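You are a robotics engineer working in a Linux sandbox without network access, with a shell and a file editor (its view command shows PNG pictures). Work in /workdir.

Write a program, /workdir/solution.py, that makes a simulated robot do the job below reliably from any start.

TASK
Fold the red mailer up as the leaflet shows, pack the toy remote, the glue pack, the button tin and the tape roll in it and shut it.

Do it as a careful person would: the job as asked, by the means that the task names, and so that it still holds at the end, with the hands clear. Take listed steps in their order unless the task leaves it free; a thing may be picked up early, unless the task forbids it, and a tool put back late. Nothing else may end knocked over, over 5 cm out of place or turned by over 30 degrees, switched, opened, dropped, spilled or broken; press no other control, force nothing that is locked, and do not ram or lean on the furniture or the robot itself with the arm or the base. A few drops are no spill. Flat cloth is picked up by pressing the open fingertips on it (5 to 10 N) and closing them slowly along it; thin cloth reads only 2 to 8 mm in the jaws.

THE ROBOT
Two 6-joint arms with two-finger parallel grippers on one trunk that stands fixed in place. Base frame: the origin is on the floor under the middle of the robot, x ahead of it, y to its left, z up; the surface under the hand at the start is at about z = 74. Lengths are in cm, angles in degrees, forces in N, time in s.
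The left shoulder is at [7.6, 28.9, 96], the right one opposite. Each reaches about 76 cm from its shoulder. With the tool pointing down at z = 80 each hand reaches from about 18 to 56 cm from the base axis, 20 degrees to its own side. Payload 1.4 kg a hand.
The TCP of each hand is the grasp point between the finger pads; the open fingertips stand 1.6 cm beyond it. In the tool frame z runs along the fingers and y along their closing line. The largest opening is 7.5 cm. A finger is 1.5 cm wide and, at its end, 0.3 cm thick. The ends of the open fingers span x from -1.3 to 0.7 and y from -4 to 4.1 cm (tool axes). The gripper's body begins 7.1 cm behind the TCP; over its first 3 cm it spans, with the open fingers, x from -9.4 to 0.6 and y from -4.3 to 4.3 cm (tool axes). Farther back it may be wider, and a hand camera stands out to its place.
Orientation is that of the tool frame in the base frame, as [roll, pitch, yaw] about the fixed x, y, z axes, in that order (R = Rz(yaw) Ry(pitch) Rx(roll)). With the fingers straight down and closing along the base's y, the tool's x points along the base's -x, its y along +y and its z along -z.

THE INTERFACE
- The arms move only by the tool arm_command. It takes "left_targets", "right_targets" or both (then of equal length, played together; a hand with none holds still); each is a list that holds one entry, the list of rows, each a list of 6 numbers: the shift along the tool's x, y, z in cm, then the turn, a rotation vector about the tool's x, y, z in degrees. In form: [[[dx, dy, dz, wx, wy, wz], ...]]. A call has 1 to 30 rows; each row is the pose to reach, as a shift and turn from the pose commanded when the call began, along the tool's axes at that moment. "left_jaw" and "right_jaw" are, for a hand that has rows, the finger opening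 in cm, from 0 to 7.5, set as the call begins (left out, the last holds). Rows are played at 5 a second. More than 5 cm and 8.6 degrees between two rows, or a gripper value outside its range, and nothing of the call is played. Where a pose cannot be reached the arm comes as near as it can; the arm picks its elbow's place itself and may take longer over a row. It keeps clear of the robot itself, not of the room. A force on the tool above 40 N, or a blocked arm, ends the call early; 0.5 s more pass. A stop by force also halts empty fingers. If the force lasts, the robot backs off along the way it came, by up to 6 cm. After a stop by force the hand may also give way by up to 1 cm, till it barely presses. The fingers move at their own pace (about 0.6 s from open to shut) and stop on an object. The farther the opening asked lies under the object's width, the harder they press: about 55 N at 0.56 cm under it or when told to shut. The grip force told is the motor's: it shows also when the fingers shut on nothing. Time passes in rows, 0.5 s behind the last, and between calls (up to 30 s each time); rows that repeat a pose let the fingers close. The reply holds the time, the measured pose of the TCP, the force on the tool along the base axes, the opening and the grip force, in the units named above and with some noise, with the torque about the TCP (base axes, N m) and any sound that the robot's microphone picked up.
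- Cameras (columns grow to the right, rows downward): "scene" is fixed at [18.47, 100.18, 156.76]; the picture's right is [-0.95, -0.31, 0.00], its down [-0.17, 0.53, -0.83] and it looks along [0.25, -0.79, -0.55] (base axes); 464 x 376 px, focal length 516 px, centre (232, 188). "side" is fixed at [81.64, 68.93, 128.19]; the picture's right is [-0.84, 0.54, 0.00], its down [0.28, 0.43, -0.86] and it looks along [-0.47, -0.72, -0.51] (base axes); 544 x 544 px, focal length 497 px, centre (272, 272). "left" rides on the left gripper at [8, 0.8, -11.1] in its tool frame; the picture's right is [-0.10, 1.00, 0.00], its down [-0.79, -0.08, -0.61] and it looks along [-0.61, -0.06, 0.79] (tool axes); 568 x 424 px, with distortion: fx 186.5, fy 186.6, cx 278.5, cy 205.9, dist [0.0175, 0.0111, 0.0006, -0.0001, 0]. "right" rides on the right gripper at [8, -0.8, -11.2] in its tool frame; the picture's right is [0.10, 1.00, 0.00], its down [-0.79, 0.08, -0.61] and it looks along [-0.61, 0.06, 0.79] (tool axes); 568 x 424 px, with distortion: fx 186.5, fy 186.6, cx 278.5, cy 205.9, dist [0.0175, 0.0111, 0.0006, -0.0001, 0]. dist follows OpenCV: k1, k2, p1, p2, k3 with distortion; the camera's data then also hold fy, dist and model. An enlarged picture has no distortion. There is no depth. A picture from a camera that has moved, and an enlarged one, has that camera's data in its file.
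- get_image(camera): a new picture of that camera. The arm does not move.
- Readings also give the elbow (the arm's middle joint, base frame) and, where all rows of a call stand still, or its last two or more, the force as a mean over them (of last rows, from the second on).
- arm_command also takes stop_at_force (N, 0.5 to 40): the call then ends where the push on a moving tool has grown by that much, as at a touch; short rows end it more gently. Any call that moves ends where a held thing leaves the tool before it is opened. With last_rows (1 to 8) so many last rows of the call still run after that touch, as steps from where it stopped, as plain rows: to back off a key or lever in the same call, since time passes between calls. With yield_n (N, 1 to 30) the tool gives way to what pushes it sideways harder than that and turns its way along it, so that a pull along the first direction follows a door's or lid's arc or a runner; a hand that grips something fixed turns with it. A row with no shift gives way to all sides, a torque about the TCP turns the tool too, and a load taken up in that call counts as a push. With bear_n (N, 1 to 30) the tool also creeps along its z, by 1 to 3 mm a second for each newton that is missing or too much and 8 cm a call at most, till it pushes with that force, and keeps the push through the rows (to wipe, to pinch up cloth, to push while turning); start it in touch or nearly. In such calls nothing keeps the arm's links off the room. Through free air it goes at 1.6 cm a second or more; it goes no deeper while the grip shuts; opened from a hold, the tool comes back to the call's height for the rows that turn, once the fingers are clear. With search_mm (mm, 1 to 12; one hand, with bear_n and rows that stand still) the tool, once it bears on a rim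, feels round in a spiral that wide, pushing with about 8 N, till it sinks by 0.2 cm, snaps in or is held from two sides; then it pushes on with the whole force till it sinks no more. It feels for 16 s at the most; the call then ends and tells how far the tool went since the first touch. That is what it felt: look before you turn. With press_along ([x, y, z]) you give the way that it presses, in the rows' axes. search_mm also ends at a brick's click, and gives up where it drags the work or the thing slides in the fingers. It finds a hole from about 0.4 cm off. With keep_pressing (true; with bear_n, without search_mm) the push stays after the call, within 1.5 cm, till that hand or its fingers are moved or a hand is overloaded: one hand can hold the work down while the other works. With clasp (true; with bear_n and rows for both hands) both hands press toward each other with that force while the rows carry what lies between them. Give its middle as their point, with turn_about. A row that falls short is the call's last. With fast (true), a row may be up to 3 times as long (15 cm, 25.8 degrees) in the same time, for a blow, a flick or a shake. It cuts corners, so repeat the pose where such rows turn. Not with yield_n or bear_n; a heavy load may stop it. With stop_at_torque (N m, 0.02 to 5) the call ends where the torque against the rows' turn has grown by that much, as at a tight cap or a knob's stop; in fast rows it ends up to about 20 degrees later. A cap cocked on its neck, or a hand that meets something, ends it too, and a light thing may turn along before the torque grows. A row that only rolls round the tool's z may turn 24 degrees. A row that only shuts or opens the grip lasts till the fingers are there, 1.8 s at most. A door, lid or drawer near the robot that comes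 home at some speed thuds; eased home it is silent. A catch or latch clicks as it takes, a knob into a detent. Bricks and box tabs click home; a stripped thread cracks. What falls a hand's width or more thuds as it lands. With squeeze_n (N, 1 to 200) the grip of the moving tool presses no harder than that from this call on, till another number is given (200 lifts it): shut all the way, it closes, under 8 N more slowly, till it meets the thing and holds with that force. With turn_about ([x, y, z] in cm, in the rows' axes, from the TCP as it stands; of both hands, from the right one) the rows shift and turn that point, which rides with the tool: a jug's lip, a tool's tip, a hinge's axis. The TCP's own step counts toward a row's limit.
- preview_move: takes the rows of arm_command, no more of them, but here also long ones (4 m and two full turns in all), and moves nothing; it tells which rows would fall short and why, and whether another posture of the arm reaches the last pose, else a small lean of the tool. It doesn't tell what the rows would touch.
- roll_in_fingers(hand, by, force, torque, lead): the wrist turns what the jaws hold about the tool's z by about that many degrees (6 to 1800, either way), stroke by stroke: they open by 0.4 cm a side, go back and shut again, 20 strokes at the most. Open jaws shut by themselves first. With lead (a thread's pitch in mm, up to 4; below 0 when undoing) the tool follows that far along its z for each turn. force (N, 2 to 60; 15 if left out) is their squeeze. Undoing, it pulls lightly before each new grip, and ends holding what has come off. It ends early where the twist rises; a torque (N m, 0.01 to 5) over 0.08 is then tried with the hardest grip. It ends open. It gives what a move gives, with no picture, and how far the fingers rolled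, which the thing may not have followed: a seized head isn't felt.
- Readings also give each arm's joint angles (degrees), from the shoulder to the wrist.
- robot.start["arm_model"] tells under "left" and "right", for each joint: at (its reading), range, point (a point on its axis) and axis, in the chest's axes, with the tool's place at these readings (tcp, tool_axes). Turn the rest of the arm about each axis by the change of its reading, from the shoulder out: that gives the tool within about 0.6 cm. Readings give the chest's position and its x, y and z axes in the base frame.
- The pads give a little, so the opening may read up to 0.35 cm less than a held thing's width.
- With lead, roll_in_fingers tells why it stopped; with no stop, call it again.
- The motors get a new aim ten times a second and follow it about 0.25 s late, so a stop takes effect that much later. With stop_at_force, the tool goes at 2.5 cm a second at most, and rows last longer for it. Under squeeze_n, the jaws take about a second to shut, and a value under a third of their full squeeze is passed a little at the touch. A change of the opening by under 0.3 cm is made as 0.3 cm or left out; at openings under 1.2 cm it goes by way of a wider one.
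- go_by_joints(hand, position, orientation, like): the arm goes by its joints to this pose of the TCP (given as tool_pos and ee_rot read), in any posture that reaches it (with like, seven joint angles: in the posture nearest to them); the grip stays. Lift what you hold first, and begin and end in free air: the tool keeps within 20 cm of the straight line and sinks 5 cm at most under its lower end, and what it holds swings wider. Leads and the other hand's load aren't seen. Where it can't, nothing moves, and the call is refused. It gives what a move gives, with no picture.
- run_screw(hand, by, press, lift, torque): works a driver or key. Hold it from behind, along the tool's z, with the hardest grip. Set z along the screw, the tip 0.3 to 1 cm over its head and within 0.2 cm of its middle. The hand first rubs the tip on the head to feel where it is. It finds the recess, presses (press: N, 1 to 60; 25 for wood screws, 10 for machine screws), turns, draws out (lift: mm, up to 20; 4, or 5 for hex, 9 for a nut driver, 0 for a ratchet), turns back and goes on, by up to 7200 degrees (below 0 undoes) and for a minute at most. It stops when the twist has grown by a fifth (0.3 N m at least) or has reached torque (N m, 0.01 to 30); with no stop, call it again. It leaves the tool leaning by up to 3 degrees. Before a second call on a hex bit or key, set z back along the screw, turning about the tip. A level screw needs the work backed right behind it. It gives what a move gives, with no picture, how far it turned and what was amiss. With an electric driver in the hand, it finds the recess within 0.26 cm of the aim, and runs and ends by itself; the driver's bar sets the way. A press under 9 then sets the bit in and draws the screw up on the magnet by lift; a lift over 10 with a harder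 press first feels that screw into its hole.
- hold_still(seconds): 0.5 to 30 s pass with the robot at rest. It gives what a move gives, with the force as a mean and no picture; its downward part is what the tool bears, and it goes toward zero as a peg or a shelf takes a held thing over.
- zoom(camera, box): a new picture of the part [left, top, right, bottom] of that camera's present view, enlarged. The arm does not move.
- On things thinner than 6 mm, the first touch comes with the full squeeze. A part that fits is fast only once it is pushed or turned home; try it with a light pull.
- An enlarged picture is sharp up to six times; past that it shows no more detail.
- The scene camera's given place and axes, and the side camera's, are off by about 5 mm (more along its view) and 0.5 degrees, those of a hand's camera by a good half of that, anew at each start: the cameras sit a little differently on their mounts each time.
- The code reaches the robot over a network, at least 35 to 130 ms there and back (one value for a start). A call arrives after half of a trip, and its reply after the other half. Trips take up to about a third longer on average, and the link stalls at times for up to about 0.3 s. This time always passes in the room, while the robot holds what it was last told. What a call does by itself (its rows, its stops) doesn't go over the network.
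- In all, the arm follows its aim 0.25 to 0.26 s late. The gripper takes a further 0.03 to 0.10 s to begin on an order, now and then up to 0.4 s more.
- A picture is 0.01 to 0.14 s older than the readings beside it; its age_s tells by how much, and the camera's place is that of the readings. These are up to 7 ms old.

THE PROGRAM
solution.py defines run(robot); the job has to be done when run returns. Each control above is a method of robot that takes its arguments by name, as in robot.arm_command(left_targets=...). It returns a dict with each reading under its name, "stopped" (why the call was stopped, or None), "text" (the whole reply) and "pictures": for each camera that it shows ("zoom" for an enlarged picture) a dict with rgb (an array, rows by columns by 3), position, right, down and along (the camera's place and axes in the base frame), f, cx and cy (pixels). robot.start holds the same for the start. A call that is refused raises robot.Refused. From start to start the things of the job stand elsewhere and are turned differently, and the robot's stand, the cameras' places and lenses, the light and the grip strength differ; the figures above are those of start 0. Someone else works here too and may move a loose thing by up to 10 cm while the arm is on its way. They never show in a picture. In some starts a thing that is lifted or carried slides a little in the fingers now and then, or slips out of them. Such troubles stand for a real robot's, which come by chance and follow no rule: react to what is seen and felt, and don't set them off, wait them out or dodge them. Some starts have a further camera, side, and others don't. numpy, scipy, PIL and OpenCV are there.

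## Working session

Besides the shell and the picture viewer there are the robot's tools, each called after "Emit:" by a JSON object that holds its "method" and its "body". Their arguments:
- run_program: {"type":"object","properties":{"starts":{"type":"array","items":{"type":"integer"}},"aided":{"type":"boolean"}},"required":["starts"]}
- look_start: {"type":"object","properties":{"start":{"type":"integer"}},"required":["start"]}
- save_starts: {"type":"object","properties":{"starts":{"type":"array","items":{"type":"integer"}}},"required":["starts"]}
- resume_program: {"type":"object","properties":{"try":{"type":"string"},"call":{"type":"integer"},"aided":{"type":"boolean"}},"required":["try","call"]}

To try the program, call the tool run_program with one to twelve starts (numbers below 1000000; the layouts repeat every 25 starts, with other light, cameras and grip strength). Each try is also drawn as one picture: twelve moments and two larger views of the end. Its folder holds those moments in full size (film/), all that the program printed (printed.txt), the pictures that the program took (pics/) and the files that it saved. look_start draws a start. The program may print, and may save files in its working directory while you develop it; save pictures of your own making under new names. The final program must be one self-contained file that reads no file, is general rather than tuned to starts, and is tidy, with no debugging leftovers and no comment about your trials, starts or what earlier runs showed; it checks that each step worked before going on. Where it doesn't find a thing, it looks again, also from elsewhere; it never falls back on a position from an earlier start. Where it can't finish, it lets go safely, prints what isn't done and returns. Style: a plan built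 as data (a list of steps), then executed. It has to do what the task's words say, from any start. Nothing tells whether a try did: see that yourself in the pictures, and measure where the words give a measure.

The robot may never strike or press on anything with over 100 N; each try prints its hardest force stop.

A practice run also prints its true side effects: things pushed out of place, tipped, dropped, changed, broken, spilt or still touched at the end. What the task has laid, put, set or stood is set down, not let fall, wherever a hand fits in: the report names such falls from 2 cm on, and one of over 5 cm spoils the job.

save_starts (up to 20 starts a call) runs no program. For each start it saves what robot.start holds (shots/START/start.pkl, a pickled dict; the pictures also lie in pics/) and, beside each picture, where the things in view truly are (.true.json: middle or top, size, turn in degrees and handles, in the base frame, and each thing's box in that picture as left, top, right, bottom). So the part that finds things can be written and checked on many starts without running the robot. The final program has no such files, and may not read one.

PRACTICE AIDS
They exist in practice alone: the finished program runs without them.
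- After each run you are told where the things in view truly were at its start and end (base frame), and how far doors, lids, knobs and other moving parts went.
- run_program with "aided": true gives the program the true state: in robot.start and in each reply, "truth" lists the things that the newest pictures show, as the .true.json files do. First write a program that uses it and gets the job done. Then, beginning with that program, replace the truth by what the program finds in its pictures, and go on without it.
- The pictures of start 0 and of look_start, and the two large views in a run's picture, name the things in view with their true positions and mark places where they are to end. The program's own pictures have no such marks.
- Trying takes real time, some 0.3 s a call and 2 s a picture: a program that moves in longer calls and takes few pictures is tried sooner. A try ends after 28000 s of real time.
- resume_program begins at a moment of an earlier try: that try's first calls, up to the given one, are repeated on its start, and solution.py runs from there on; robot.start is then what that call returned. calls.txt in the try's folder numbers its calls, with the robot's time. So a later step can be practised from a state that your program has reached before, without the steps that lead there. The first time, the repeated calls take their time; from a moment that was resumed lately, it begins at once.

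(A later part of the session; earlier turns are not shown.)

```bash
cd /workdir; cat src/f_fold.py
```

```text
# ---------------------------------------------------------------- folding the tray
# Panels and points are named as for the right hand.

SIDE_WALL = {'front ear': 90, 'back ear': 90, 'outer': 90, 'top': 82, 'inner': 98}
SPRUNG_WALL = {'outer': 50, 'top': 47, 'inner': 62}


def panel(name, **angles):
    """The pose of a panel in the mailer's frame at these angles of the folds."""
    def full(name):
        return name if name in MIDDLE_PANELS else 'right ' + name.replace('_', ' ')

    return panel_poses(np.eye(4), {full(key): angle for key, angle in angles.items()})[full(name)]


def spring(angle):
    """The moment (N cm) that holds a long crease when it is first bent to this angle."""
    return min(0.55 * angle + 5, 1.1 * angle)


def withdrawn(target, distance):
    return target[0] @ pose(-distance * Z)


def pinch(job, side, target, what, **options):
    """Shuts the fingers on one layer of card."""
    job.move({side: target}, {side: 0}, hold=3, **options)
    need(0.1 < job.arms[side].width < 0.9, f'the {side} hand missed the {what}')


def on_floor(job, side, height=CARD, force=0, brace=(0, 0)):
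    """The shut fingers on the floor panel, braced against the other hand's push."""
    return job.target(side, (-1, -3.5, height), 0, 38, -8, push=(-brace[0], -brace[1], -force))


def pin_floor(job, side):
    if job.holder != 'floor':
        job.move({side: [on_floor(job, side, 9), on_floor(job, side, 1.5)]}, {side: 0})
        job.move({side: [on_floor(job, side), on_floor(job, side, force=20)]}, step=1)
        job.holder = 'floor'


def overhangs(job):
    """Whether the front wall reaches over the table's edge, where a finger gets under it as it lies."""
    return not room_at(job, at(job.place, [(u, -9.2, 0) for u in (-5, 0, 5)])).any()


def lift_ear(job, side):
    """Catches the cut edge of the front ear with one fingertip and bends the ear up, so that a finger fits under it."""
    helper, ear, opening, edge, length = OTHER[side], side + ' front ear', 4.5, 15.35, 4.85

    def finger(u, z, inward=0, down=0):
        return job.target(side, (u, -7.4, z), 0, 15, -3, (0, -opening / 2, 1.6), (-inward, 0, -down))

    def arc(angle, force):
        return finger(edge - length + length * cos(angle), length * sin(angle), force * cos(angle), force * sin(angle) / 2)

    def pinned(brace=0):
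        return on_floor(job, helper, force=20, brace=(brace, 0))

    if job.angles.get('front', 0) > 10 or overhangs(job):
        return
    job.move({side: finger(edge + 3, 8)}, {side: opening})
    pin_floor(job, helper)
    for force in (4, 3.5, 4.5, 3, 5, 4):
        job.locate()
        job.move({side: finger(edge + 1.2, 1)})
        job.move({side: [finger(edge + 0.85, 0), finger(edge + 0.75, 0, 0, 1.5), finger(edge, 0, 2, 1.5), finger(edge, 0, force, 1.5),
                         finger(edge, 0, force, 1)], helper: [pinned()] * 3 + [pinned(force / 2)]}, step=0.4, hold=1)
        job.move({side: [arc(angle, force) for angle in (1, 2.5, 5, 9, 14, 20, 26, 32)]}, hold=1)
        job.angles[ear] = 16
        job.locate(ear)
        job.move({side: [arc(28, 0.5 * force), arc(26, 0), finger(edge + 1.5, 2.5), finger(edge + 3, 6)],
                  helper: [pinned(force / 3), pinned()]}, step=0.8)
        job.angles[ear] = 10 if job.angles[ear] > 22 else 0
        if job.angles[ear]:
            return
    raise Failed('the ear stays flat')


def lift_front(job, side):
    """Pinches the lifted ear and bends the front wall up by it, so that a finger fits under the wall."""
    ear = side + ' front ear'

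    def scoop(u, z, force=0):
        return job.target(side, (u, -8.2, z), 0, 36, -5, (0, -1.3, 1.6), (-force, 0, -force))

    def held(wall, angle, share=0):
        T, moment = panel('front_ear', front=wall, front_ear=angle), share * spring(wall) / 2
        return job.aimed(side, at(T, (12.7, -8.2, CARD / 2)), T[:3, :3] @ -X, T[:3, :3] @ -Y,
                         push=moment / 2.8 * np.array([0, sin(wall), cos(wall)]), moment=-moment * X)

    if job.angles.get('front', 0) > 10 or overhangs(job):
        return
    pin_floor(job, OTHER[side])
    job.move({side: [scoop(18.5, 6), scoop(16.9, 1.8)]}, {side: 2.6})
    job.move({side: [scoop(16.6, 1.5), scoop(16.2, 0.2), scoop(15.6, 0.2, 1), scoop(14.9, 0.2, 1)]}, step=0.4)
    job.move({side: [scoop(14.2, 0.7), held(0, 50)]}, step=0.6)
    pinch(job, side, held(0, 50), 'ear')
    job.move({side: [held(wall, 50 + wall / 2.2, 1) for wall in np.linspace(0, 35, 7)]}, hold=3)
    job.move({side: [held(25, 55, 0.5), held(15, 45), held(15, 35)]})
    job.move({side: [held(15, 35)] * 2 + [withdrawn(held(15, 35), 4), job.target(side, (16, -9, 8), 45, 36, 15)]}, {side: 2.6})
    job.angles.update({'front': 15, ear: 33})
    job.locate('front')
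    need(job.angles['front'] > 8, 'the front wall stays flat')


def on_wall(job, side, angle=89, press=0, moment=0, up=0, brace=(0, 0)):
    """The hand that holds the front wall at an angle, and with it presses the mailer on the table."""
    u, tilt, radius = job.grip[side]
    point = (u, -5.4 - radius * cos(angle), CARD / 2 + radius * sin(angle) + up)
    return job.target(side, point, 90, tilt, 90 - angle, (0.6, 0, 1.6), (-brace[0], brace[1], -press), (-moment, 0, 0))


def scoop_front(job, side):
    """Gets one finger under the front wall, lifts it and shuts on it."""
    helper, pitch = OTHER[side], 30

    def finger(v, z, opening, push=(0, 0), u=5.5):
        return job.target(side, (u, v, z), 90, 44, pitch, (0.6, opening / 2, 1.6), (0, *push))

    def under(angle, opening, depth, share=1):
        across, along = share * 0.75 * spring(angle) / 5.75, share * np.interp(angle, (20, 45), (2.2, 0))
        return finger(-5.4 - 5.75 * cos(angle) + depth * sin(pitch), 5.75 * sin(angle) - depth * cos(pitch), opening,
                      (across * sin(angle) + along * cos(angle), across * cos(angle) - along * sin(angle)))

    pin_floor(job, helper)
    job.move({side: [finger(-10.5, 8, 4, u=12), finger(-11.5, 6, 4), finger(-12.2, 3, 4)]}, {side: 4})
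    for _ in range(3):
        angle = job.angles.get('front', 0)
        depth, opening = (2.55, 2.8) if angle > 27 else (2.2, 5.5) if overhangs(job) else ((5.75 * sin(angle) - 0.5) / cos(pitch), 4)
        low = min(0.5, 5.75 * sin(angle) - depth * cos(pitch))
        job.move({side: [finger(-12.2, 2.2, opening), finger(-11.9, low, opening), under(angle, opening, depth, 0)]}, {side: opening}, step=0.7)
        job.move({side: [under(lifted, opening, depth) for lifted in np.linspace(angle + 3, 60 if angle > 27 else 68, 6)],
                  helper: on_floor(job, helper, force=20, brace=(0, 3))}, step=0.6, hold=3)
        if angle > 27:
            break
        job.move({side: [under(45, opening, depth, 0.6), under(30, opening, depth, 0.2), under(24, opening, depth, 0), finger(-12.2, 2.2, opening)],
                  helper: on_floor(job, helper, force=20)}, step=0.7)
        job.angles['front'] = 36
        job.locate('front')
    job.grip[side] = (5.5, 44, 3.2)
    pinch(job, side, on_wall(job, side, 60, 3, 35), 'front wall', step=0.6)
    job.move({helper: [on_floor(job, helper), on_floor(job, helper, 11), job.parked(helper)], side: on_wall(job, side, 60, 8, 35)})
    job.holder = side


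def stand_front(job, side):
    """Bends the front wall well past upright, so that it springs back to stand by itself."""
    if job.angles.get('front', 0) < 55:
        scoop_front(job, side)
    else:
        hold_wall(job, side)
    top = max(angle for angle in range(90, 146) if angle == 90 or job.arms[side].solve(on_wall(job, side, angle)[0])[2] > 1)
    job.move({side: [on_wall(job, side, angle, 12, spring(angle) + 12 * 3.2 * cos(angle)) for angle in np.linspace(70, top, 6)]})
    job.wait(12)
    job.move({side: [on_wall(job, side, angle, 8, 1.3 * (angle - 84)) for angle in (top - 16, 105, 85)]})
    job.move({side: on_wall(job, side, 85)}, {side: 2.5}, hold=2)
    job.angles.update({'front': 83, side + ' front ear': 3})
    job.locate('front')
    need(job.angles['front'] > 72, 'the front wall does not stand')
    job.move({side: on_wall(job, side, 85)}, hold=1)
    pinch(job, side, on_wall(job, side, 85), 'front wall')
    job.move({side: on_wall(job, side, 88, 8)})
    job.angles['front'] = 88


def hold_wall(job, side, press=8, moment=0):
    """Has this hand hold the front wall, and the other one let go of it."""
    if job.holder != side:
        job.grip[side], angle = (7, 38, 3.2), job.angles['front']
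        job.move({side: [on_wall(job, side, angle, up=9), on_wall(job, side, angle, up=4)]}, {side: 3})
        job.move({side: on_wall(job, side, angle)}, step=1.5)
        pinch(job, side, on_wall(job, side, angle), 'front wall')
        release_wall(job)
    job.move({side: on_wall(job, side, 89, press, moment)})
    job.holder, job.angles['front'] = side, 89


def release_wall(job):
    side, job.holder = job.holder, None
    if side in SIDES:
        job.move({side: on_wall(job, side)})
        job.move({side: [on_wall(job, side)] * 2 + [on_wall(job, side, up=5), on_wall(job, side, up=9),
                                                    job.target(side, (16, -6, 14), 70, 30, 8), job.parked(side)]}, {side: 3})


def fold_front_ear(job, side):
    """Pinches the front ear and bends it far enough to spring back square."""
    ear = side + ' front ear'

    def held(angle, height=2.3, moment=0):
        T = panel('front_ear', front=88, front_ear=angle)
        return job.aimed(side, at(T, (14.3, -5.4 - height, CARD / 2)), T[:3, :3] @ (0.2, 1, 0), T[:3, :3] @ -X, moment=moment * Z)

    hold_wall(job, OTHER[side])
    job.locate(ear)
    start = job.angles[ear] + 11
    job.move({side: held(start, 11)}, {side: 4.5})
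    job.move({side: held(start)}, step=2)
    pinch(job, side, held(start), 'front ear')
    job.move({side: [held(angle, moment=angle / 18) for angle in np.linspace(start, 157, 9)]}, turn=8, hold=5)
    kept = job.arms[side].width > 0.1
    job.move({side: [held(angle) for angle in np.linspace(157, 88, 5)]}, turn=8)
    job.move({side: [held(88), held(88), held(88, 11), job.target(side, (18, 1, 12), 0, 25, 5)]}, {side: 3.5})
    job.angles[ear] = 86 if kept else 45
    job.locate()
    need(kept, 'the front ear slipped out of the fingers')


def fold_back_ear(job, side):
    """While the other hand lifts the blank, slips the shut fingers under the back ear; then turns the ear over."""
    helper, ear = OTHER[side], side + ' back ear'

    def under(angle, radius=3.4):
        force = min(angle, 150) / 60
        return job.target(side, at(panel('back_ear', back_ear=angle), (10.5 + radius, 7.4, -CARD)), 0, np.interp(angle, (15, 120), (40, 5)), 8,
                          push=(-force * sin(angle), 0, force * cos(angle)))

    hold_wall(job, helper)
    job.move({side: [job.target(side, (17.5, 7.4, 11), 0, 30, 8), job.target(side, (17.5, 7.4, 2), 0, 40, 8)],
              helper: [on_wall(job, helper, 86), on_wall(job, helper, 84, up=3)]}, {side: 0})
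    job.move({side: [job.target(side, (16.8, 7.4, 0.7), 0, 40, 8), under(15)]}, step=0.8)
    job.move({helper: [on_wall(job, helper, 84), on_wall(job, helper, 92, 10, 15)]}, step=1)
    job.move({side: [under(angle) for angle in np.linspace(15, 163, 11)]}, step=1, turn=4, hold=5)
    job.move({side: [under(140), under(115), under(90), under(75), under(75, 9)]}, step=1.5)
    job.park(side)
    job.angles.update({ear: 86, 'front': 91})
    job.locate(ear)
    need(job.angles[ear] > 55, 'the back ear springs back too far')
    job.angles[ear] = 87


def on_strip(job, side, u, z, tilt, outward=0, down=0):
    """The fingers at the middle of the strip that makes the side wall."""
    return job.target(side, (u, -0.5, z), 0, tilt, np.interp(u, (14, 19), (33, 0)), push=(outward, 0, -down))


def loosen_strip(job, side):
    """While the other hand lifts the blank, gets under the side strip and bends it up, so that its end stays off the table."""
    helper, outer = OTHER[side], side + ' outer'

    def path(*rows):
        return [on_strip(job, side, *row) for row in rows]

    hold_wall(job, helper)
    job.move({side: path((24.5, 11, 40), (24.5, 2, 40)), helper: [on_wall(job, helper, 86), on_wall(job, helper, 84, up=4)]}, {side: 0})
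    job.move({side: path((23.5, 1.2, 40), (21.3, 1.1, 40))}, step=0.8)
    job.move({helper: [on_wall(job, helper, 84), on_wall(job, helper, 90, 12, 10)]}, step=1)
    job.move({side: path((20.3, 3, 40, -0.3, -1), (19, 4.6, 40, -0.6, -1), (18.3, 5.3, 40, -0.8, -1))}, step=0.8, hold=2)
    job.angles.update({'front': 90, outer: 18, side + ' top': 24, side + ' inner': 14})
    job.locate(outer)
    lifted = job.angles[outer] > 2
    job.move({side: path((19, 4, 40), (20.5, 2.2, 40), (21.5, 1.1, 40), (24.5, 1.6, 40), (25, 9, 35))}, step=1.2)
    job.park(side)
    job.angles.update({outer: 5 * lifted, side + ' top': 7 * lifted, side + ' inner': 0})
    need(lifted, 'the side strip stays flat')


def recentre(job, side):
    """Carries the mailer by its front wall back to its place if it has crept away."""
    hold_wall(job, side)
    job.locate()
    for slack in (1, 2, 2):
        if not near(job.place, job.home, 0.7 * slack, 2 * slack):
            lifted = on_wall(job, side, 86, up=1.5)
            job.place = blend(job.place, job.home, 1.15)
            job.move({side: [lifted, on_wall(job, side, 86, up=1.5), on_wall(job, side, 86), on_wall(job, side, 89, 8)]}, step=0.6, turn=2)
            job.locate()


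def on_back_ear(job, side, angle, pitch, press=0, moment=0, brace=0, out=0):
    """The hand that holds the back wall at an angle by its folded ear."""
    _, v, z = at(panel('back', back=angle), (0, 8.1, 2.65)) + out * np.array([0, -sin(pitch), cos(pitch)])
    return job.target(side, (10.5, v, z), 0, 0, pitch, push=(-brace, 0, -press), moment=(moment + press * (v - 5.4), 0, 0))


def take_back_ear(job, side, angle, pitch):
    job.move({side: [on_back_ear(job, side, angle, pitch + 14, out=9), on_back_ear(job, side, angle, pitch + 4, out=4)]}, {side: 3})
    job.move({side: on_back_ear(job, side, angle, pitch)}, step=1.5)
    pinch(job, side, on_back_ear(job, side, angle, pitch), 'back ear')


def leave_back_ear(job, side, angle):
    path = [on_back_ear(job, side, angle, 43, out=out) for out in (0, 0, 5.5)]
    job.move({side: path + [job.target(side, (18.5, -2, 12), 0, 20, 22), job.parked(side)]}, {side: 3})


def turn_back(job, side, start, end, pitch):
    job.move({side: [on_back_ear(job, side, angle, pitch + angle - start, 8 + angle / 22, 0.6 * spring(angle))
                     for angle in np.linspace(start, end, 8)]}, hold=3)
    job.angles['back'] = end


def raise_back(job, side):
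    """One hand turns the back wall half up by its ear, the other takes over and holds it upright."""
    helper, angle = OTHER[side], job.angles.get('back', 0)
    if angle > 78:
        return
    if angle < 35:
        hold_wall(job, helper)
        take_back_ear(job, side, angle, angle + 2)
        turn_back(job, side, angle, 41, angle + 2)
        release_wall(job)
        job.loose |= {'lid', 'tuck'}
        job.locate('back')
        take_back_ear(job, helper, 41, -4)
        job.move({helper: on_back_ear(job, helper, 41, -4, 8, 17), side: on_back_ear(job, side, 41, 43)})
        leave_back_ear(job, side, 41)
        angle = 41
    else:
        take_back_ear(job, helper, angle, angle - 45)
    turn_back(job, helper, angle, 88, angle - 45)
    job.holder = 'back'
    job.locate('back')
    need(job.angles['back'] > 78, 'the back wall is not upright')


def steadying(job, side, brace=0):
    """The hand that keeps the tray still while the other closes a side."""
    if job.holder == 'back':
        return on_back_ear(job, side, 88, 43, 12, 32, brace)
    return on_wall(job, side, 89, 12, 8, brace=(brace, 0))


def roll_strip(job, side):
    """Pushes the side strip up and rolls it over the ears with one finger; ends with a finger on each side of the wall."""
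    helper = OTHER[side]

    def path(*rows):
        return [on_strip(job, side, *row) for row in rows]

    if job.angles.get(side + ' outer', 0) < 30:
        job.move({side: path((25, 9, 35), (24.3, 2, 40), (23.4, 0.7, 40), (21.3, 0.7, 40)), helper: steadying(job, helper)},
                 {side: 0}, step=2)
        job.move({side: path((19.5, 3.8, 40, -0.5, -1), (16.6, 6.5, 35, -1.3, -0.9), (13.6, 7.8, 22, -1.5, -0.5), (11.2, 8.4, 8, -1.5)),
                  helper: steadying(job, helper, 1)}, step=0.8, turn=5)
        job.move({side: path((11, 8.4, 4, -1.5))}, {side: 3}, hold=2)
        job.move({side: path((10.3, 7.5, 4, -1.5, 2), (9.9, 6.5, 4, -1.5, 4), (9.9, 5.7, 4, -1.5, 8), (9.9, 5.3, 4, -1.5, 8),
                             (9.9, 4, 0, 0.5, 4))}, step=0.1)
    else:
        job.move({side: path((17, 12, 33), (13, 6.2, 33)), helper: steadying(job, helper)}, {side: 7.5}, step=2)
        job.move({side: path((9.5, 7, 36), (8, 7.3, 38, -1.5)), helper: steadying(job, helper, 1)}, step=0.8)
        job.move({side: path((10.1, 6.2, 42, -1.5))}, {side: 2.2}, step=0.8, hold=2)
        job.move({side: path((10, 5.4, 22, -1.5, 3), (10, 4.2, 0, -0.5, 4))}, step=0.1, turn=2)
    job.move({side: path((9.9, 2.2, 0, 1.5, 2.5))}, step=0.2, hold=2)


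def on_side(job, side, z, down=0, u=10.45):
    """The fingers on the doubled side wall."""
    return job.target(side, (u, -0.5, z), 0, 0, 33, push=(0, 0, -down))


def stroke_side(job, side):
    """Pinches the two layers of the side wall together, eases the grip and strokes the inner one down into its slots.

    Returns how far out the wall was felt."""
    helper, arm, clicks = OTHER[side], job.arms[side], job.clicks
    for grip, force in ((-0.03, 16), (0.03, 22), (0.1, 26)):
        job.move({side: on_side(job, side, 2.6), helper: steadying(job, helper)}, {side: 0}, step=0.25, hold=8, squeeze_n=200)
        need(0.6 < arm.width < 1.3, 'the side wall does not close')
        u = arm.sign * at(inv(job.place) @ arm.now(), TIP)[0]
        job.move({side: on_side(job, side, 2.6, 0, u)}, {side: arm.width - grip}, hold=3)
        job.move({side: [on_side(job, side, 2.4, force, u), on_side(job, side, 1.5, force, u), on_side(job, side, 1.3, 0, u)]}, step=0.15)
        if job.clicks == clicks:
            job.move({side: on_side(job, side, 1.3, 0, u)}, {side: 2.4}, hold=3)
            job.move({side: on_side(job, side, 1.3, 0, u)}, {side: 0}, hold=8, squeeze_n=2)
        caught = arm.width < 1.05
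        job.move({side: on_side(job, side, 1.3, 0, u)}, {side: 3}, hold=2, squeeze_n=200)
        if caught:
            return u
    raise Failed('the tabs of the side wall do not catch')


def close_side(job, side):
    """Rolls the side wall in and presses it down until its tabs click into the floor."""
    clicks = job.clicks
    if job.holder != 'back':
        hold_wall(job, OTHER[side], 12, 8)
    if job.angles.get(side + ' outer', 0) < 80:
        roll_strip(job, side)
    else:
        job.move({side: [on_side(job, side, 10, 0, 15), on_side(job, side, 8.5), on_side(job, side, 2.6)]}, {side: 3}, step=1.5)
    job.angles.update({f'{side} {name}': angle for name, angle in SPRUNG_WALL.items()})
    felt = stroke_side(job, side)
    job.angles.update({f'{side} {name}': angle for name, angle in SIDE_WALL.items()})
    job.move({side: on_side(job, side, 8.5, 0, felt)}, step=2)
    for shift, force in ((-0.15, 11), (-0.3, 15), (0.1, 15), (-0.15, 20)):
        if job.clicks == clicks:
            job.move({side: on_side(job, side, 8.5, 0, felt + shift)}, {side: 0}, hold=2)
            job.move({side: [on_side(job, side, *row, felt + shift) for row in ((6.3, 0), (6.15, 4), (6.1, force))]}, step=0.7, hold=3)
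            job.move({side: [on_side(job, side, z, 0, felt + shift) for z in (6.2, 9)]}, step=1)
    job.move({side: [job.target(side, (17, -3, 12), 0, 12, 25), job.parked(side)]})
    need(job.clicks > clicks, 'the tabs of the side wall did not click home')
    job.angles.update(front=88, back=88)
    job.locate()


def leave_back(job, side):
    """This hand takes the front wall, and the other lets go of the back ear."""
    if job.holder == 'back':
        job.holder = None
        hold_wall(job, side, 12, 8)
        job.move({OTHER[side]: on_back_ear(job, OTHER[side], 88, 43)})
        leave_back_ear(job, OTHER[side], 88)
    job.locate()


def finish_tray(job):
    release_wall(job)
    job.angles.update(front=90, back=90)
    job.loose -= {'front', 'back'}
    job.locate()
```

```bash
cd /workdir; cat src/g_goods.py src/h_pack.py src/i_shut.py
```

```text
# ---------------------------------------------------------------- seeing the goods
# A thing's pose is that of the middle of its underside, with x along its length.

SIZES = {'toy remote': (14, 4, 1.8), 'glue pack': (5.8, 2.6, 2), 'tape roll': (4.1, 4.1, 1.9), 'button tin': (3.9, 3.9, 2)}
MAT, CORE = 0.8, 2.3                                          # the thickness of a mat, the width of the tape roll's hole


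def ramp(values, zero, one):
    return np.clip((values - zero) / (one - zero), 0, 1)


def colours(view, name):
    """Where a picture has the colour of a thing (for the tape roll: of its hole), what may border on it, and that of a mat."""
    logs = np.log(view.colour + 10)
    tints = np.stack([logs[..., 0] - logs[..., 1], logs[..., 2] - logs[..., 1], logs.max(2)])
    wood = (abs(tints[0] - 0.22) < 0.17) & (abs(tints[1] + 0.4) < 0.27) & (tints[2] > 4.3)
    red, blue, light = tints - (np.median(tints[:, wood], 1) if wood.mean() > 0.03 else np.array([0.2, -0.3, 5.2]))[:, None, None]
    plain = ramp(red, -0.48, -0.34) * ramp(red, 0.35, 0.2)
    own = {'toy remote': plain * ramp(1.2 * blue - light, 0.6, 0.8),
           'glue pack': ramp(red + 0.3 * blue, 0.04, 0.12) * ramp(red - blue, 0.25, 0.4) * ramp(blue, 0.15, 0),
           'button tin': ramp(blue, -0.25, -0.45) * ramp(red + 0.3 * blue, 0.08, 0),
           'tape roll': ramp(light - cv2.dilate(light, np.ones((25, 25))), -0.5, -0.9)}[name]
    border = (1 - own) * (plain * ramp(blue, -0.2, -0.05) if name == 'tape roll' else 1)
    return own, border, ramp(red, -0.3, -0.4)


def outline(size, grown=0):
    """Points round a thing's underside."""
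    ways = np.array([(cos(angle), sin(angle), 0) for angle in range(10, 370, 20)])
    return (ways if size[0] == size[1] else np.sign(ways)) * (np.array(size) / 2 + grown)


def cover(view, name, thing, grown=0):
    """The pixels that a thing covers (for the tape roll: the top of its hole)."""
    size, mask = SIZES[name], np.zeros(view.card.shape, np.uint8)
    rim, levels = (outline((CORE, CORE, 0), grown), size[2:]) if name == 'tape roll' else (outline(size, grown), (0, size[2]))
    pixels = view.project(at(thing, np.concatenate([rim + level * Z for level in levels])))[0]
    return cv2.fillConvexPoly(mask, cv2.convexHull(np.round((np.clip(pixels, -2000, 2000) - 0.5) * 8).astype(np.int32)), 1, shift=3)


def fit_thing(view, name, guess, own, border):
    """Shifts a thing in its own plane to fit the picture; returns how well it then does (0 to 1), and its pose."""
    area, evidence = cover(view, name, guess).sum() + 1, (2 * own - 1).astype(np.float32)

    def score(x):
        return cv2.sumElems(evidence * cover(view, name, shifted(guess, x)))[0] / area - 0.01 * np.hypot(*x[:2])

    thing = shifted(guess, climb(score, np.zeros(3), [0.6, 0.6, 8 * (SIZES[name][0] != SIZES[name][1])])[0])
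    inside = cover(view, name, thing, -0.2) > 0
    around = cover(view, name, thing, 0.7) > cover(view, name, thing, 0.25)
    whole = inside.sum() > 15 and around.any() and not (inside[[0, -1]].any() or inside[:, [0, -1]].any())
    return whole and own[inside].mean() * border[around].mean(), thing


def patches(view, name, own):
    """Rough poses for the patches of a thing's colour that are about its size."""
    length, width, height = (CORE, CORE, 2 * SIZES[name][2]) if name == 'tape roll' else SIZES[name]
    for contour in cv2.findContours((own > 0.5).astype(np.uint8), cv2.RETR_LIST, cv2.CHAIN_APPROX_SIMPLE)[0]:
        points = view.on_plane(contour[:, 0] + 0.5, TABLE + MAT + height / 2)[:, :2].astype(np.float32)
        (x, y), sides, yaw = cv2.minAreaRect(points)
        if 0.6 * length < max(sides) < length + 4.5 and 0.5 * width < min(sides) < width + 4 and 15 < x < 85 and abs(y) < 70:
            yield from (pose(MAT * Z) @ on_table(x, y, yaw + 90 * (sides[1] > sides[0]) + turn) for turn in (0, 90)[:1 + (4.5 < length < 7)])


def in_tray(job, thing):
    return np.all(abs(at(inv(job.place), thing[:3, 3])[:2]) < (10.5, 5.4))


def spot(job, view, name, guesses=()):
    """The best fit of a thing that lies on a mat, on the table or in the tray."""
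    own, border, mat = colours(view, name)
    fits = [fit_thing(view, name, guess, own, border) for guess in (*guesses, *patches(view, name, own))]
    quality, thing = max(fits, key=lambda fit: fit[0], default=(0, None))
    if not quality:
        return 0, None
    on_mat = sample(mat, view.project(at(thing, outline(SIZES[name], 1.3)))[0]).mean() > 0.25
    ray = at(thing, SIZES[name][2] / 2 * Z) - view.place[:3, 3]
    drop = TABLE + (CARD if in_tray(job, thing) else MAT * on_mat) - thing[2, 3]
    return fit_thing(view, name, pose(ray * drop / ray[2]) @ thing, own, border)

# ---------------------------------------------------------------- packing

SLOTS = {'toy remote': (0, 2.55), 'glue pack': (0, -1.9), 'tape roll': (6, -1.95), 'button tin': (6, -1.95)}
GRIP_HEIGHT = 0.75


def grip_pose(point, bearing, lean, roll=0):
    """The fingertips at a point, leaning from the vertical toward a bearing."""
    ahead = np.array([cos(bearing), sin(bearing), 0])
    R = rot(ahead, roll) @ aim(ahead * sin(lean) - Z * cos(lean), -ahead)
    return pose(point - R @ TIP, R)


def over_tray(job, side):
    """The way to where a hand's camera looks down into the tray."""
    return [job.target(side, (8, -4, 10), 45, 14, 28), job.target(side, (-2, -1, 9), 90, 12, 18)]


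def lookouts(job):
    """Takes the hands from one lookout over the table to the next; gives the views at each."""
    for x, y, z, bearing, lean in ((40, 30, 18, 0, 10), (44, 44, 18, 0, 32), (36, 44, 18, 30, 12), (42, 30, 22, -5, 42)):
        job.move({side: grip_pose((x, -arm.sign * y, TABLE + z), -arm.sign * bearing, lean) for side, arm in job.arms.items()},
                 dict.fromkeys(SIDES, 0), hold=1)
        yield list(map(job.view, SIDES))
    job.park(*SIDES)
    yield list(map(job.view, SIDES))
    for side in SIDES:
        job.move({side: over_tray(job, side)}, {side: 6}, hold=1)
        view = job.view(side)
        job.move({side: [over_tray(job, side)[0], job.parked(side)]})
        yield [view]


def look_for(job, name):
    best, thing = 0, None
    for views in lookouts(job):
        best, thing = max([(best, thing), *(spot(job, view, name) for view in views)], key=lambda fit: fit[0])
        if best > 0.68:
            break
    need(best > 0.4, f'the {name} is not seen')
    return thing


def lies_well(job, name, thing):
    """Whether a thing lies in the tray, clear of where the wings and the tuck flap go."""
    u, v, _ = at(inv(job.place) @ thing, outline(SIZES[name])).T
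    return in_tray(job, thing) and abs(u).max() < 9.2 and v.min() > -4.75


def hand_meets(T, opening, points):
    """Whether any of the points lies in the fingers, the body or the camera of a hand."""
    x, y, back = (at(inv(T), points) * (1, 1, -1) + TIP).T
    fingers = (back > 0) & (back < 9) & (x > -1.5 - 0.8 * back) & (x < 0.9) & (abs(y) < opening / 2 + 0.4 + 0.3 * back)
    body = (back > 8) & (back < 24) & (x > -10) & (x < 1.2) & (abs(y) < 5.5)
    camera = (back > 11) & (back < 16) & (x > 0) & (x < 11) & (abs(y) < 3)
    return (fingers | body | camera).any()


def choose_grip(job, side, name, thing):
    """The easiest grip that the arm reaches clear of the mailer: its pose, its lean, and whether it spans the thing's width."""
    arm, (length, width, _), point = job.arms[side], SIZES[name], thing[:3, 3] + GRIP_HEIGHT * Z
    outward = math.degrees(math.atan2(point[1] + 30 * arm.sign, point[0] - 6))
    if length == width:
        ways = [(outward + turn, False) for turn in range(-120, 121, 15)]
    else:
        ways = [(heading(thing) + turn, turn % 180 == 0) for turn in range(0, 360, 180 if length > 7 else 90)]
    grips = [(abs(lean - (0 if length > 7 else 21)) + 3 * abs(roll) + abs(wrap(bearing - outward)) / 10 + 15 * across, bearing, lean, roll, across)
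             for bearing, across in ways for lean in range(0, 50, 3) for roll in (0, -7, 7, -14, 14)]
    rim = rim_points(job.place, job.angles, 99 * Z)
    middles = np.array([part.mean(0) for part in np.split(rim, PANEL_STARTS)])[OWNER]
    card = np.concatenate([middles + share * (rim - middles) for share in (1, 0.7, 0.4)])
    for _, bearing, lean, roll, across in sorted(grips):
        T = grip_pose(point, bearing, lean, roll)
        if all(arm.inverse(U)[1] > 4.5 and min(body_room(U)) > 1 and not hand_meets(U, 7, card)
               for U in (T, pose(3.5 * Z) @ T, T @ pose(-5 * Z), pose(2 * Z) @ T @ pose(-5 * Z))):
            return T, lean, across
    raise Failed(f'the {name} is out of reach')


def pick_up(job, side, name, thing):
    """Looks at a thing from close by, grips it gently and lifts it; returns the grip's lean and whether it spans the width."""
    arm, hover = job.arms[side], None
    for _ in range(4):
        T, lean, across = choose_grip(job, side, name, thing)
        if hover is not None and near(hover, T @ pose(-5 * Z), 1.5, 9):
            break
        hover = T @ pose(-5 * Z)
        job.move({side: [pose(2 * Z) @ hover, hover]}, {side: 7.5}, hold=1)
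        quality, thing = spot(job, job.view(side), name, [thing])
        need(quality > 0.5, f'the {name} is not where it was seen')
    span = SIZES[name][across]
    job.move({side: T @ pose(-5 * Z)}, {side: min(7.5, span + 3)})
    job.move({side: T}, step=1.2, hold=1)
    job.move({side: T}, {side: 0}, hold=5, squeeze_n=10)
    need(1.4 < arm.width < span + 0.6, f'the hand missed the {name}')
    job.carrier = side
    return lean, across


def put_in(job, side, name, lean, across):
    """Carries the gripped thing over the wall, sets it down on the floor and lets go; returns where it should lie."""
    arm, size, (u, v) = job.arms[side], SIZES[name], SLOTS[name]
    u = -u if any(abs(thing[0, 3] - arm.sign * u) < 2 for other, thing in job.packed.items() if SLOTS[other] == (u, v)) else u
    way = (90, lean if size[0] > 7 else min(lean, 27), 22) if across else (0, -1.3 * u, 21)
    above, inside, low = (-0.5, 0.4, 1.6) if size[0] > 7 else (-3.8, -2.5, -2.4) if not across else (-2, -1.9, -1.9)
    grasp, held = inv(grip_pose(GRIP_HEIGHT * Z, 0, lean)) @ pose(0, rot(Z, 0 if across else 90)), arm.width

    def carried(v, z, u=u):
        T = job.target(side, (u, v, z), *way, tip=grasp[:3, 3] * (1, arm.sign, 1))[0]
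        return pose((TABLE + z - at(T @ grasp, outline(size))[:, 2].min()) * Z) @ T

    def carry(path, **options):
        job.move({side: path}, **options)
        need(arm.width > held - 0.7, f'the {name} slipped out of the fingers')

    out = abs(at(inv(job.place) @ arm.goal, TIP)[0])
    if out > 16:
        lifted, beside = pose(3.5 * Z) @ arm.goal, carried(-6, 4.3, 26)
        round_the_lid = pose(arm.sign * np.clip(29 - out, 0, 5) * job.place[:3, 0]) @ arm.halfway(lifted, beside)
        carry([pose(1.5 * Z) @ arm.goal, lifted, round_the_lid, beside])
        carry([carried(-6, 7.5, 23), carried(-5, 7.5, u + 5), carried(above, 7.5)])
    else:
        carry([pose(2 * Z) @ arm.goal, pose(8 * Z) @ arm.goal, carried(above, 7.5)])
    view = job.view(side)
    quality, seen = fit_thing(view, name, arm.now() @ grasp, *colours(view, name)[:2])
    if quality > 0.5:
        grasp[[0, 2], 3] += np.clip(inv(arm.now()) @ seen - grasp, -1.5, 1.5)[[0, 2], 3]
    down = carried(v, CARD)
    carry([carried(inside, 6.3), carried(low, 2.5), carried(v, 0.7), down, (down, np.r_[-1.5 * Z, 0, 0, 0])], step=1, hold=1)
    job.carrier = None
    job.move({side: down}, {side: max(held, size[across]) + 0.7}, hold=3, squeeze_n=200)
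    job.move({side: [carried((v + low) / 2, 2.5), carried(inside, 6.3), carried(above, 8.5)]}, step=1.5)
    return job.place @ pose([arm.sign * u, v, CARD])


def pack(job, name):
    """Finds a thing, puts it in the tray and looks whether it lies there as it should."""
    job.locate()
    thing = look_for(job, name)
    if not lies_well(job, name, thing):
        side = 'left' if thing[1, 3] > job.place[1, 3] else 'right'
        job.park(OTHER[side])
        lean, across = pick_up(job, side, name, thing)
        slot = put_in(job, side, name, lean, across)
        job.move({side: over_tray(job, side)[across:]}, {side: 6}, hold=1)
        quality, thing = spot(job, job.view(side), name, [slot])
        job.move({side: [over_tray(job, side)[0], job.parked(side)]})
        need(quality > 0.3 and lies_well(job, name, thing), f'the {name} does not lie in its place')
    job.packed[name] = inv(job.place) @ thing

# ---------------------------------------------------------------- shutting

def offset(job, side, target, shift):
    """A target's pose, shifted along the mailer's axes."""
    return pose(job.place[:3, :3] @ np.multiply(shift, (job.arms[side].sign, 1, 1))) @ target[0]


def fold_wing(job, side):
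    """Turns the lid's wing in with the shut fingers, far enough that it springs back to just inside the side wall."""
    helper, wing, arm = OTHER[side], side + ' wing', job.arms[side]

    def behind(angle, share=1):
        force = share * min(1 + angle / 45, 4.3)
        T, marks = panel('wing', back=90, lid=4 * force * cos(angle), wing=angle), (0, 20, 45, 70, 90, 130, 170)
        push = force * (T[:3, 2] + np.interp(angle, (60, 100), (0, 0.25)) * T[:3, 0])
        return job.target(side, at(T, (13.15, 15.5, -0.45)), 0, np.interp(angle, marks, (35, 35, 35, 35, 30, 15, 5)),
                          np.interp(angle, marks, (0, 5, 22, 39, 52, 58, 62)), push=push)

    def holding(angle, share=1):
        return on_wall(job, helper, 89, 14, 8, brace=share * angle / 80 * np.array([sin(angle), cos(angle)]))

    hold_wall(job, helper, 14, 8)
    for strength in (1, 1.3, 1.6):
        job.locate()
        start, angles = behind(-22, 0), (*range(0, 151, 15), 160, 172)
        job.move({side: [offset(job, side, start, (5, -8, 3)), offset(job, side, start, (4, 0, 2)), start]}, {side: 0})
        job.move({side: [behind(angle, strength if angle > 90 else 1) for angle in angles], helper: list(map(holding, angles))},
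                 step=0.8, turn=5, hold=1)
        job.wait(6)
        short = arm.sign * job.place[:3, 0] @ (at(arm.now(), TIP) - at(arm.goal, TIP))
        job.move({side: [behind(150, 0.7), behind(125, 0.4), behind(100, 0), behind(80, 0), job.target(side, (16, -2, 12), 0, 30, 35)],
                  helper: [holding(150, 0.6), holding(0)]}, step=1.2)
        job.park(side)
        job.angles[wing] = 98 if short < 0.6 else 80
        if short < 0.6:
            return
    raise Failed('the wing does not turn far enough')


def crease_tuck(job, side):
    """Pinches the tuck flap and bends it as far as the wings allow."""
    helper = OTHER[side]

    def held(tuck, lid, tuck_moment=0, lid_moment=0, out=0):
        force = (tuck_moment - lid_moment) / 10.47
        point = at(panel('tuck', back=90, lid=lid, tuck=tuck), (2.5 + out * sin(30), 24.27 + out * cos(30), CARD / 2))
        return job.target(side, point, 90, 30, lid + tuck, push=force * np.array([0, cos(lid), sin(lid)]),
                          moment=(tuck_moment + 2.6 * force * cos(tuck)) * X)

    def moment(angle):
        return math.copysign(min(0.36 * abs(angle), 9 + 0.085 * abs(angle)), angle)

    hold_wall(job, helper, 14, 8)
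    job.locate('lid', 'tuck')
    tuck, lid = job.angles['tuck'], job.angles['lid']
    job.move({side: [offset(job, side, held(tuck, lid, out=6), (4, -8, 0)), held(tuck, lid, out=6)]}, {side: 4.5})
    job.move({side: held(tuck, lid)}, step=1.5)
    pinch(job, side, held(tuck, lid), 'tuck flap')
    stages = ((10, 0), (25, 0), (40, -3), (55, -8), (70, -14), (85, -20), (100, -29), (112, -37), (122, -45))
    job.move({side: [held(tuck, lid, moment(tuck), moment(lid)) for tuck, lid in stages],
              helper: on_wall(job, helper, 89, 14, 8, brace=(0, -1.5))}, turn=6, hold=2)
    job.wait(6)
    job.move({side: [held(100, -35, 9, -5), held(75, -15, 0, 3), held(72, 3, 0, 8), held(73, -6)], helper: on_wall(job, helper, 89, 10, 8)})
    job.move({side: [held(73, -6)] * 2 + [held(73, -6, out=6), job.target(side, (14, 0, 22), 90, 30, 20), job.parked(side)]}, {side: 4})
    release_wall(job)
    job.angles.update(front=90, lid=-8, tuck=66)
    job.locate('lid', 'tuck')
    need(job.angles['tuck'] > 40, 'the tuck flap springs back too far')


def fork(job, side, point, pitch, offside=0, push=(0, 0)):
    """The open fingers, one before the other, with a point between their tips (offside: cm toward the front finger)."""
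    return job.target(side, point, 90, 26, pitch, (0.6, offside, 1.6), (0, *push))


def cage_tuck(job, side):
    """Leads the lid forward by a fingertip on its flap, drives the open fingers over both so that the flap folds in, and pinches them."""
    rest, opening = job.angles['lid'], 3.4
    lid = max(25, rest + 12)

    def leading(lid, tuck, pitch, *push):
        return fork(job, side, at(panel('tuck', back=90, lid=lid, tuck=tuck), (0.3, 23.9, 0)), pitch, opening / 2, push)

    def wedge(*push):
        ends = at(panel('lid', back=90, lid=lid), (0.3, 18.9, 0)), at(panel('tuck', back=90, lid=lid, tuck=116), (0.3, 24.45, 0))
        return fork(job, side, np.mean(ends, 0), lid - 32, 0, push)

    start, lids = leading(rest, job.angles['tuck'], 12, 0, 0), rest + (lid - rest) * np.array([0.2, 0.55, 0.85])
    job.move({side: [offset(job, side, start, shift) for shift in ((14, -3, 4), (0, 0, 4), (0, 0, 1.2))]}, {side: opening}, squeeze_n=200)
    job.move({side: [start, leading(lids[0], 76, 7, -0.7, -2), leading(lids[1], 88, 0, -0.3, -3.5), leading(lids[2], 96, -6, 0.5, -5)]}, step=0.7)
    job.move({side: wedge(2.4, -8)}, step=0.2, hold=4)
    job.move({side: wedge(2, -8)}, {side: 0}, hold=4, squeeze_n=10)
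    need(2.2 < job.arms[side].width < 3.9, 'the lid slipped out of the pinch')


def shut_lid(job, side):
    """Swings the pinched lid down until its flap is inside the front wall, then presses it home with the rear finger."""
    arm = job.arms[side]
    cage_tuck(job, side)
    width, grasp = arm.width, inv(job.place) @ arm.now()
    u, v, z = at(grasp, (0.6, -arm.sign * width / 2, 1.6)) - (0, 5.4, 5.95)
    start, radius = math.degrees(math.atan2(-v, z)), math.hypot(v, z)
    pitch = math.degrees(math.atan2(grasp[1, 2], -grasp[2, 2]))

    def on_lid(lid, pitch, opening, force=0, over=0):
        return fork(job, side, at(panel('lid', back=90, lid=lid), (arm.sign * u, 11.2 + radius, 0)) + over * Z, pitch, -opening / 2, (0, -force))

    job.move({side: [on_lid(lid, pitch + lid - start, width, np.interp(lid, (25, 45, 70), (4.3, 3.5, 3)))
                     for lid in np.linspace(start + 3, 71, 6)]}, step=0.5, turn=4, hold=1)
    job.move({side: [on_lid(73, 32, width + 0.4, 4.5), on_lid(78, 15, width + 0.4, 5), on_lid(84, 3, width + 0.4, 5)]},
             {side: width + 0.4}, turn=4, squeeze_n=200)
    job.move({side: [on_lid(90, 3, 5, 6), on_lid(90, 3, 5, 10)]}, {side: 5}, step=0.5, hold=2)
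    job.wait(6)
    job.move({side: [on_lid(90, 3, 5), on_lid(90, 3, 5, over=7), job.target(side, (16, -2, 14), 60, 15, 10), job.parked(side)]})
    job.wait(3)
    job.angles.update(lid=89, tuck=91)
    job.locate('lid', 'tuck')
    need(job.angles['lid'] > 84, 'the lid springs open')
```

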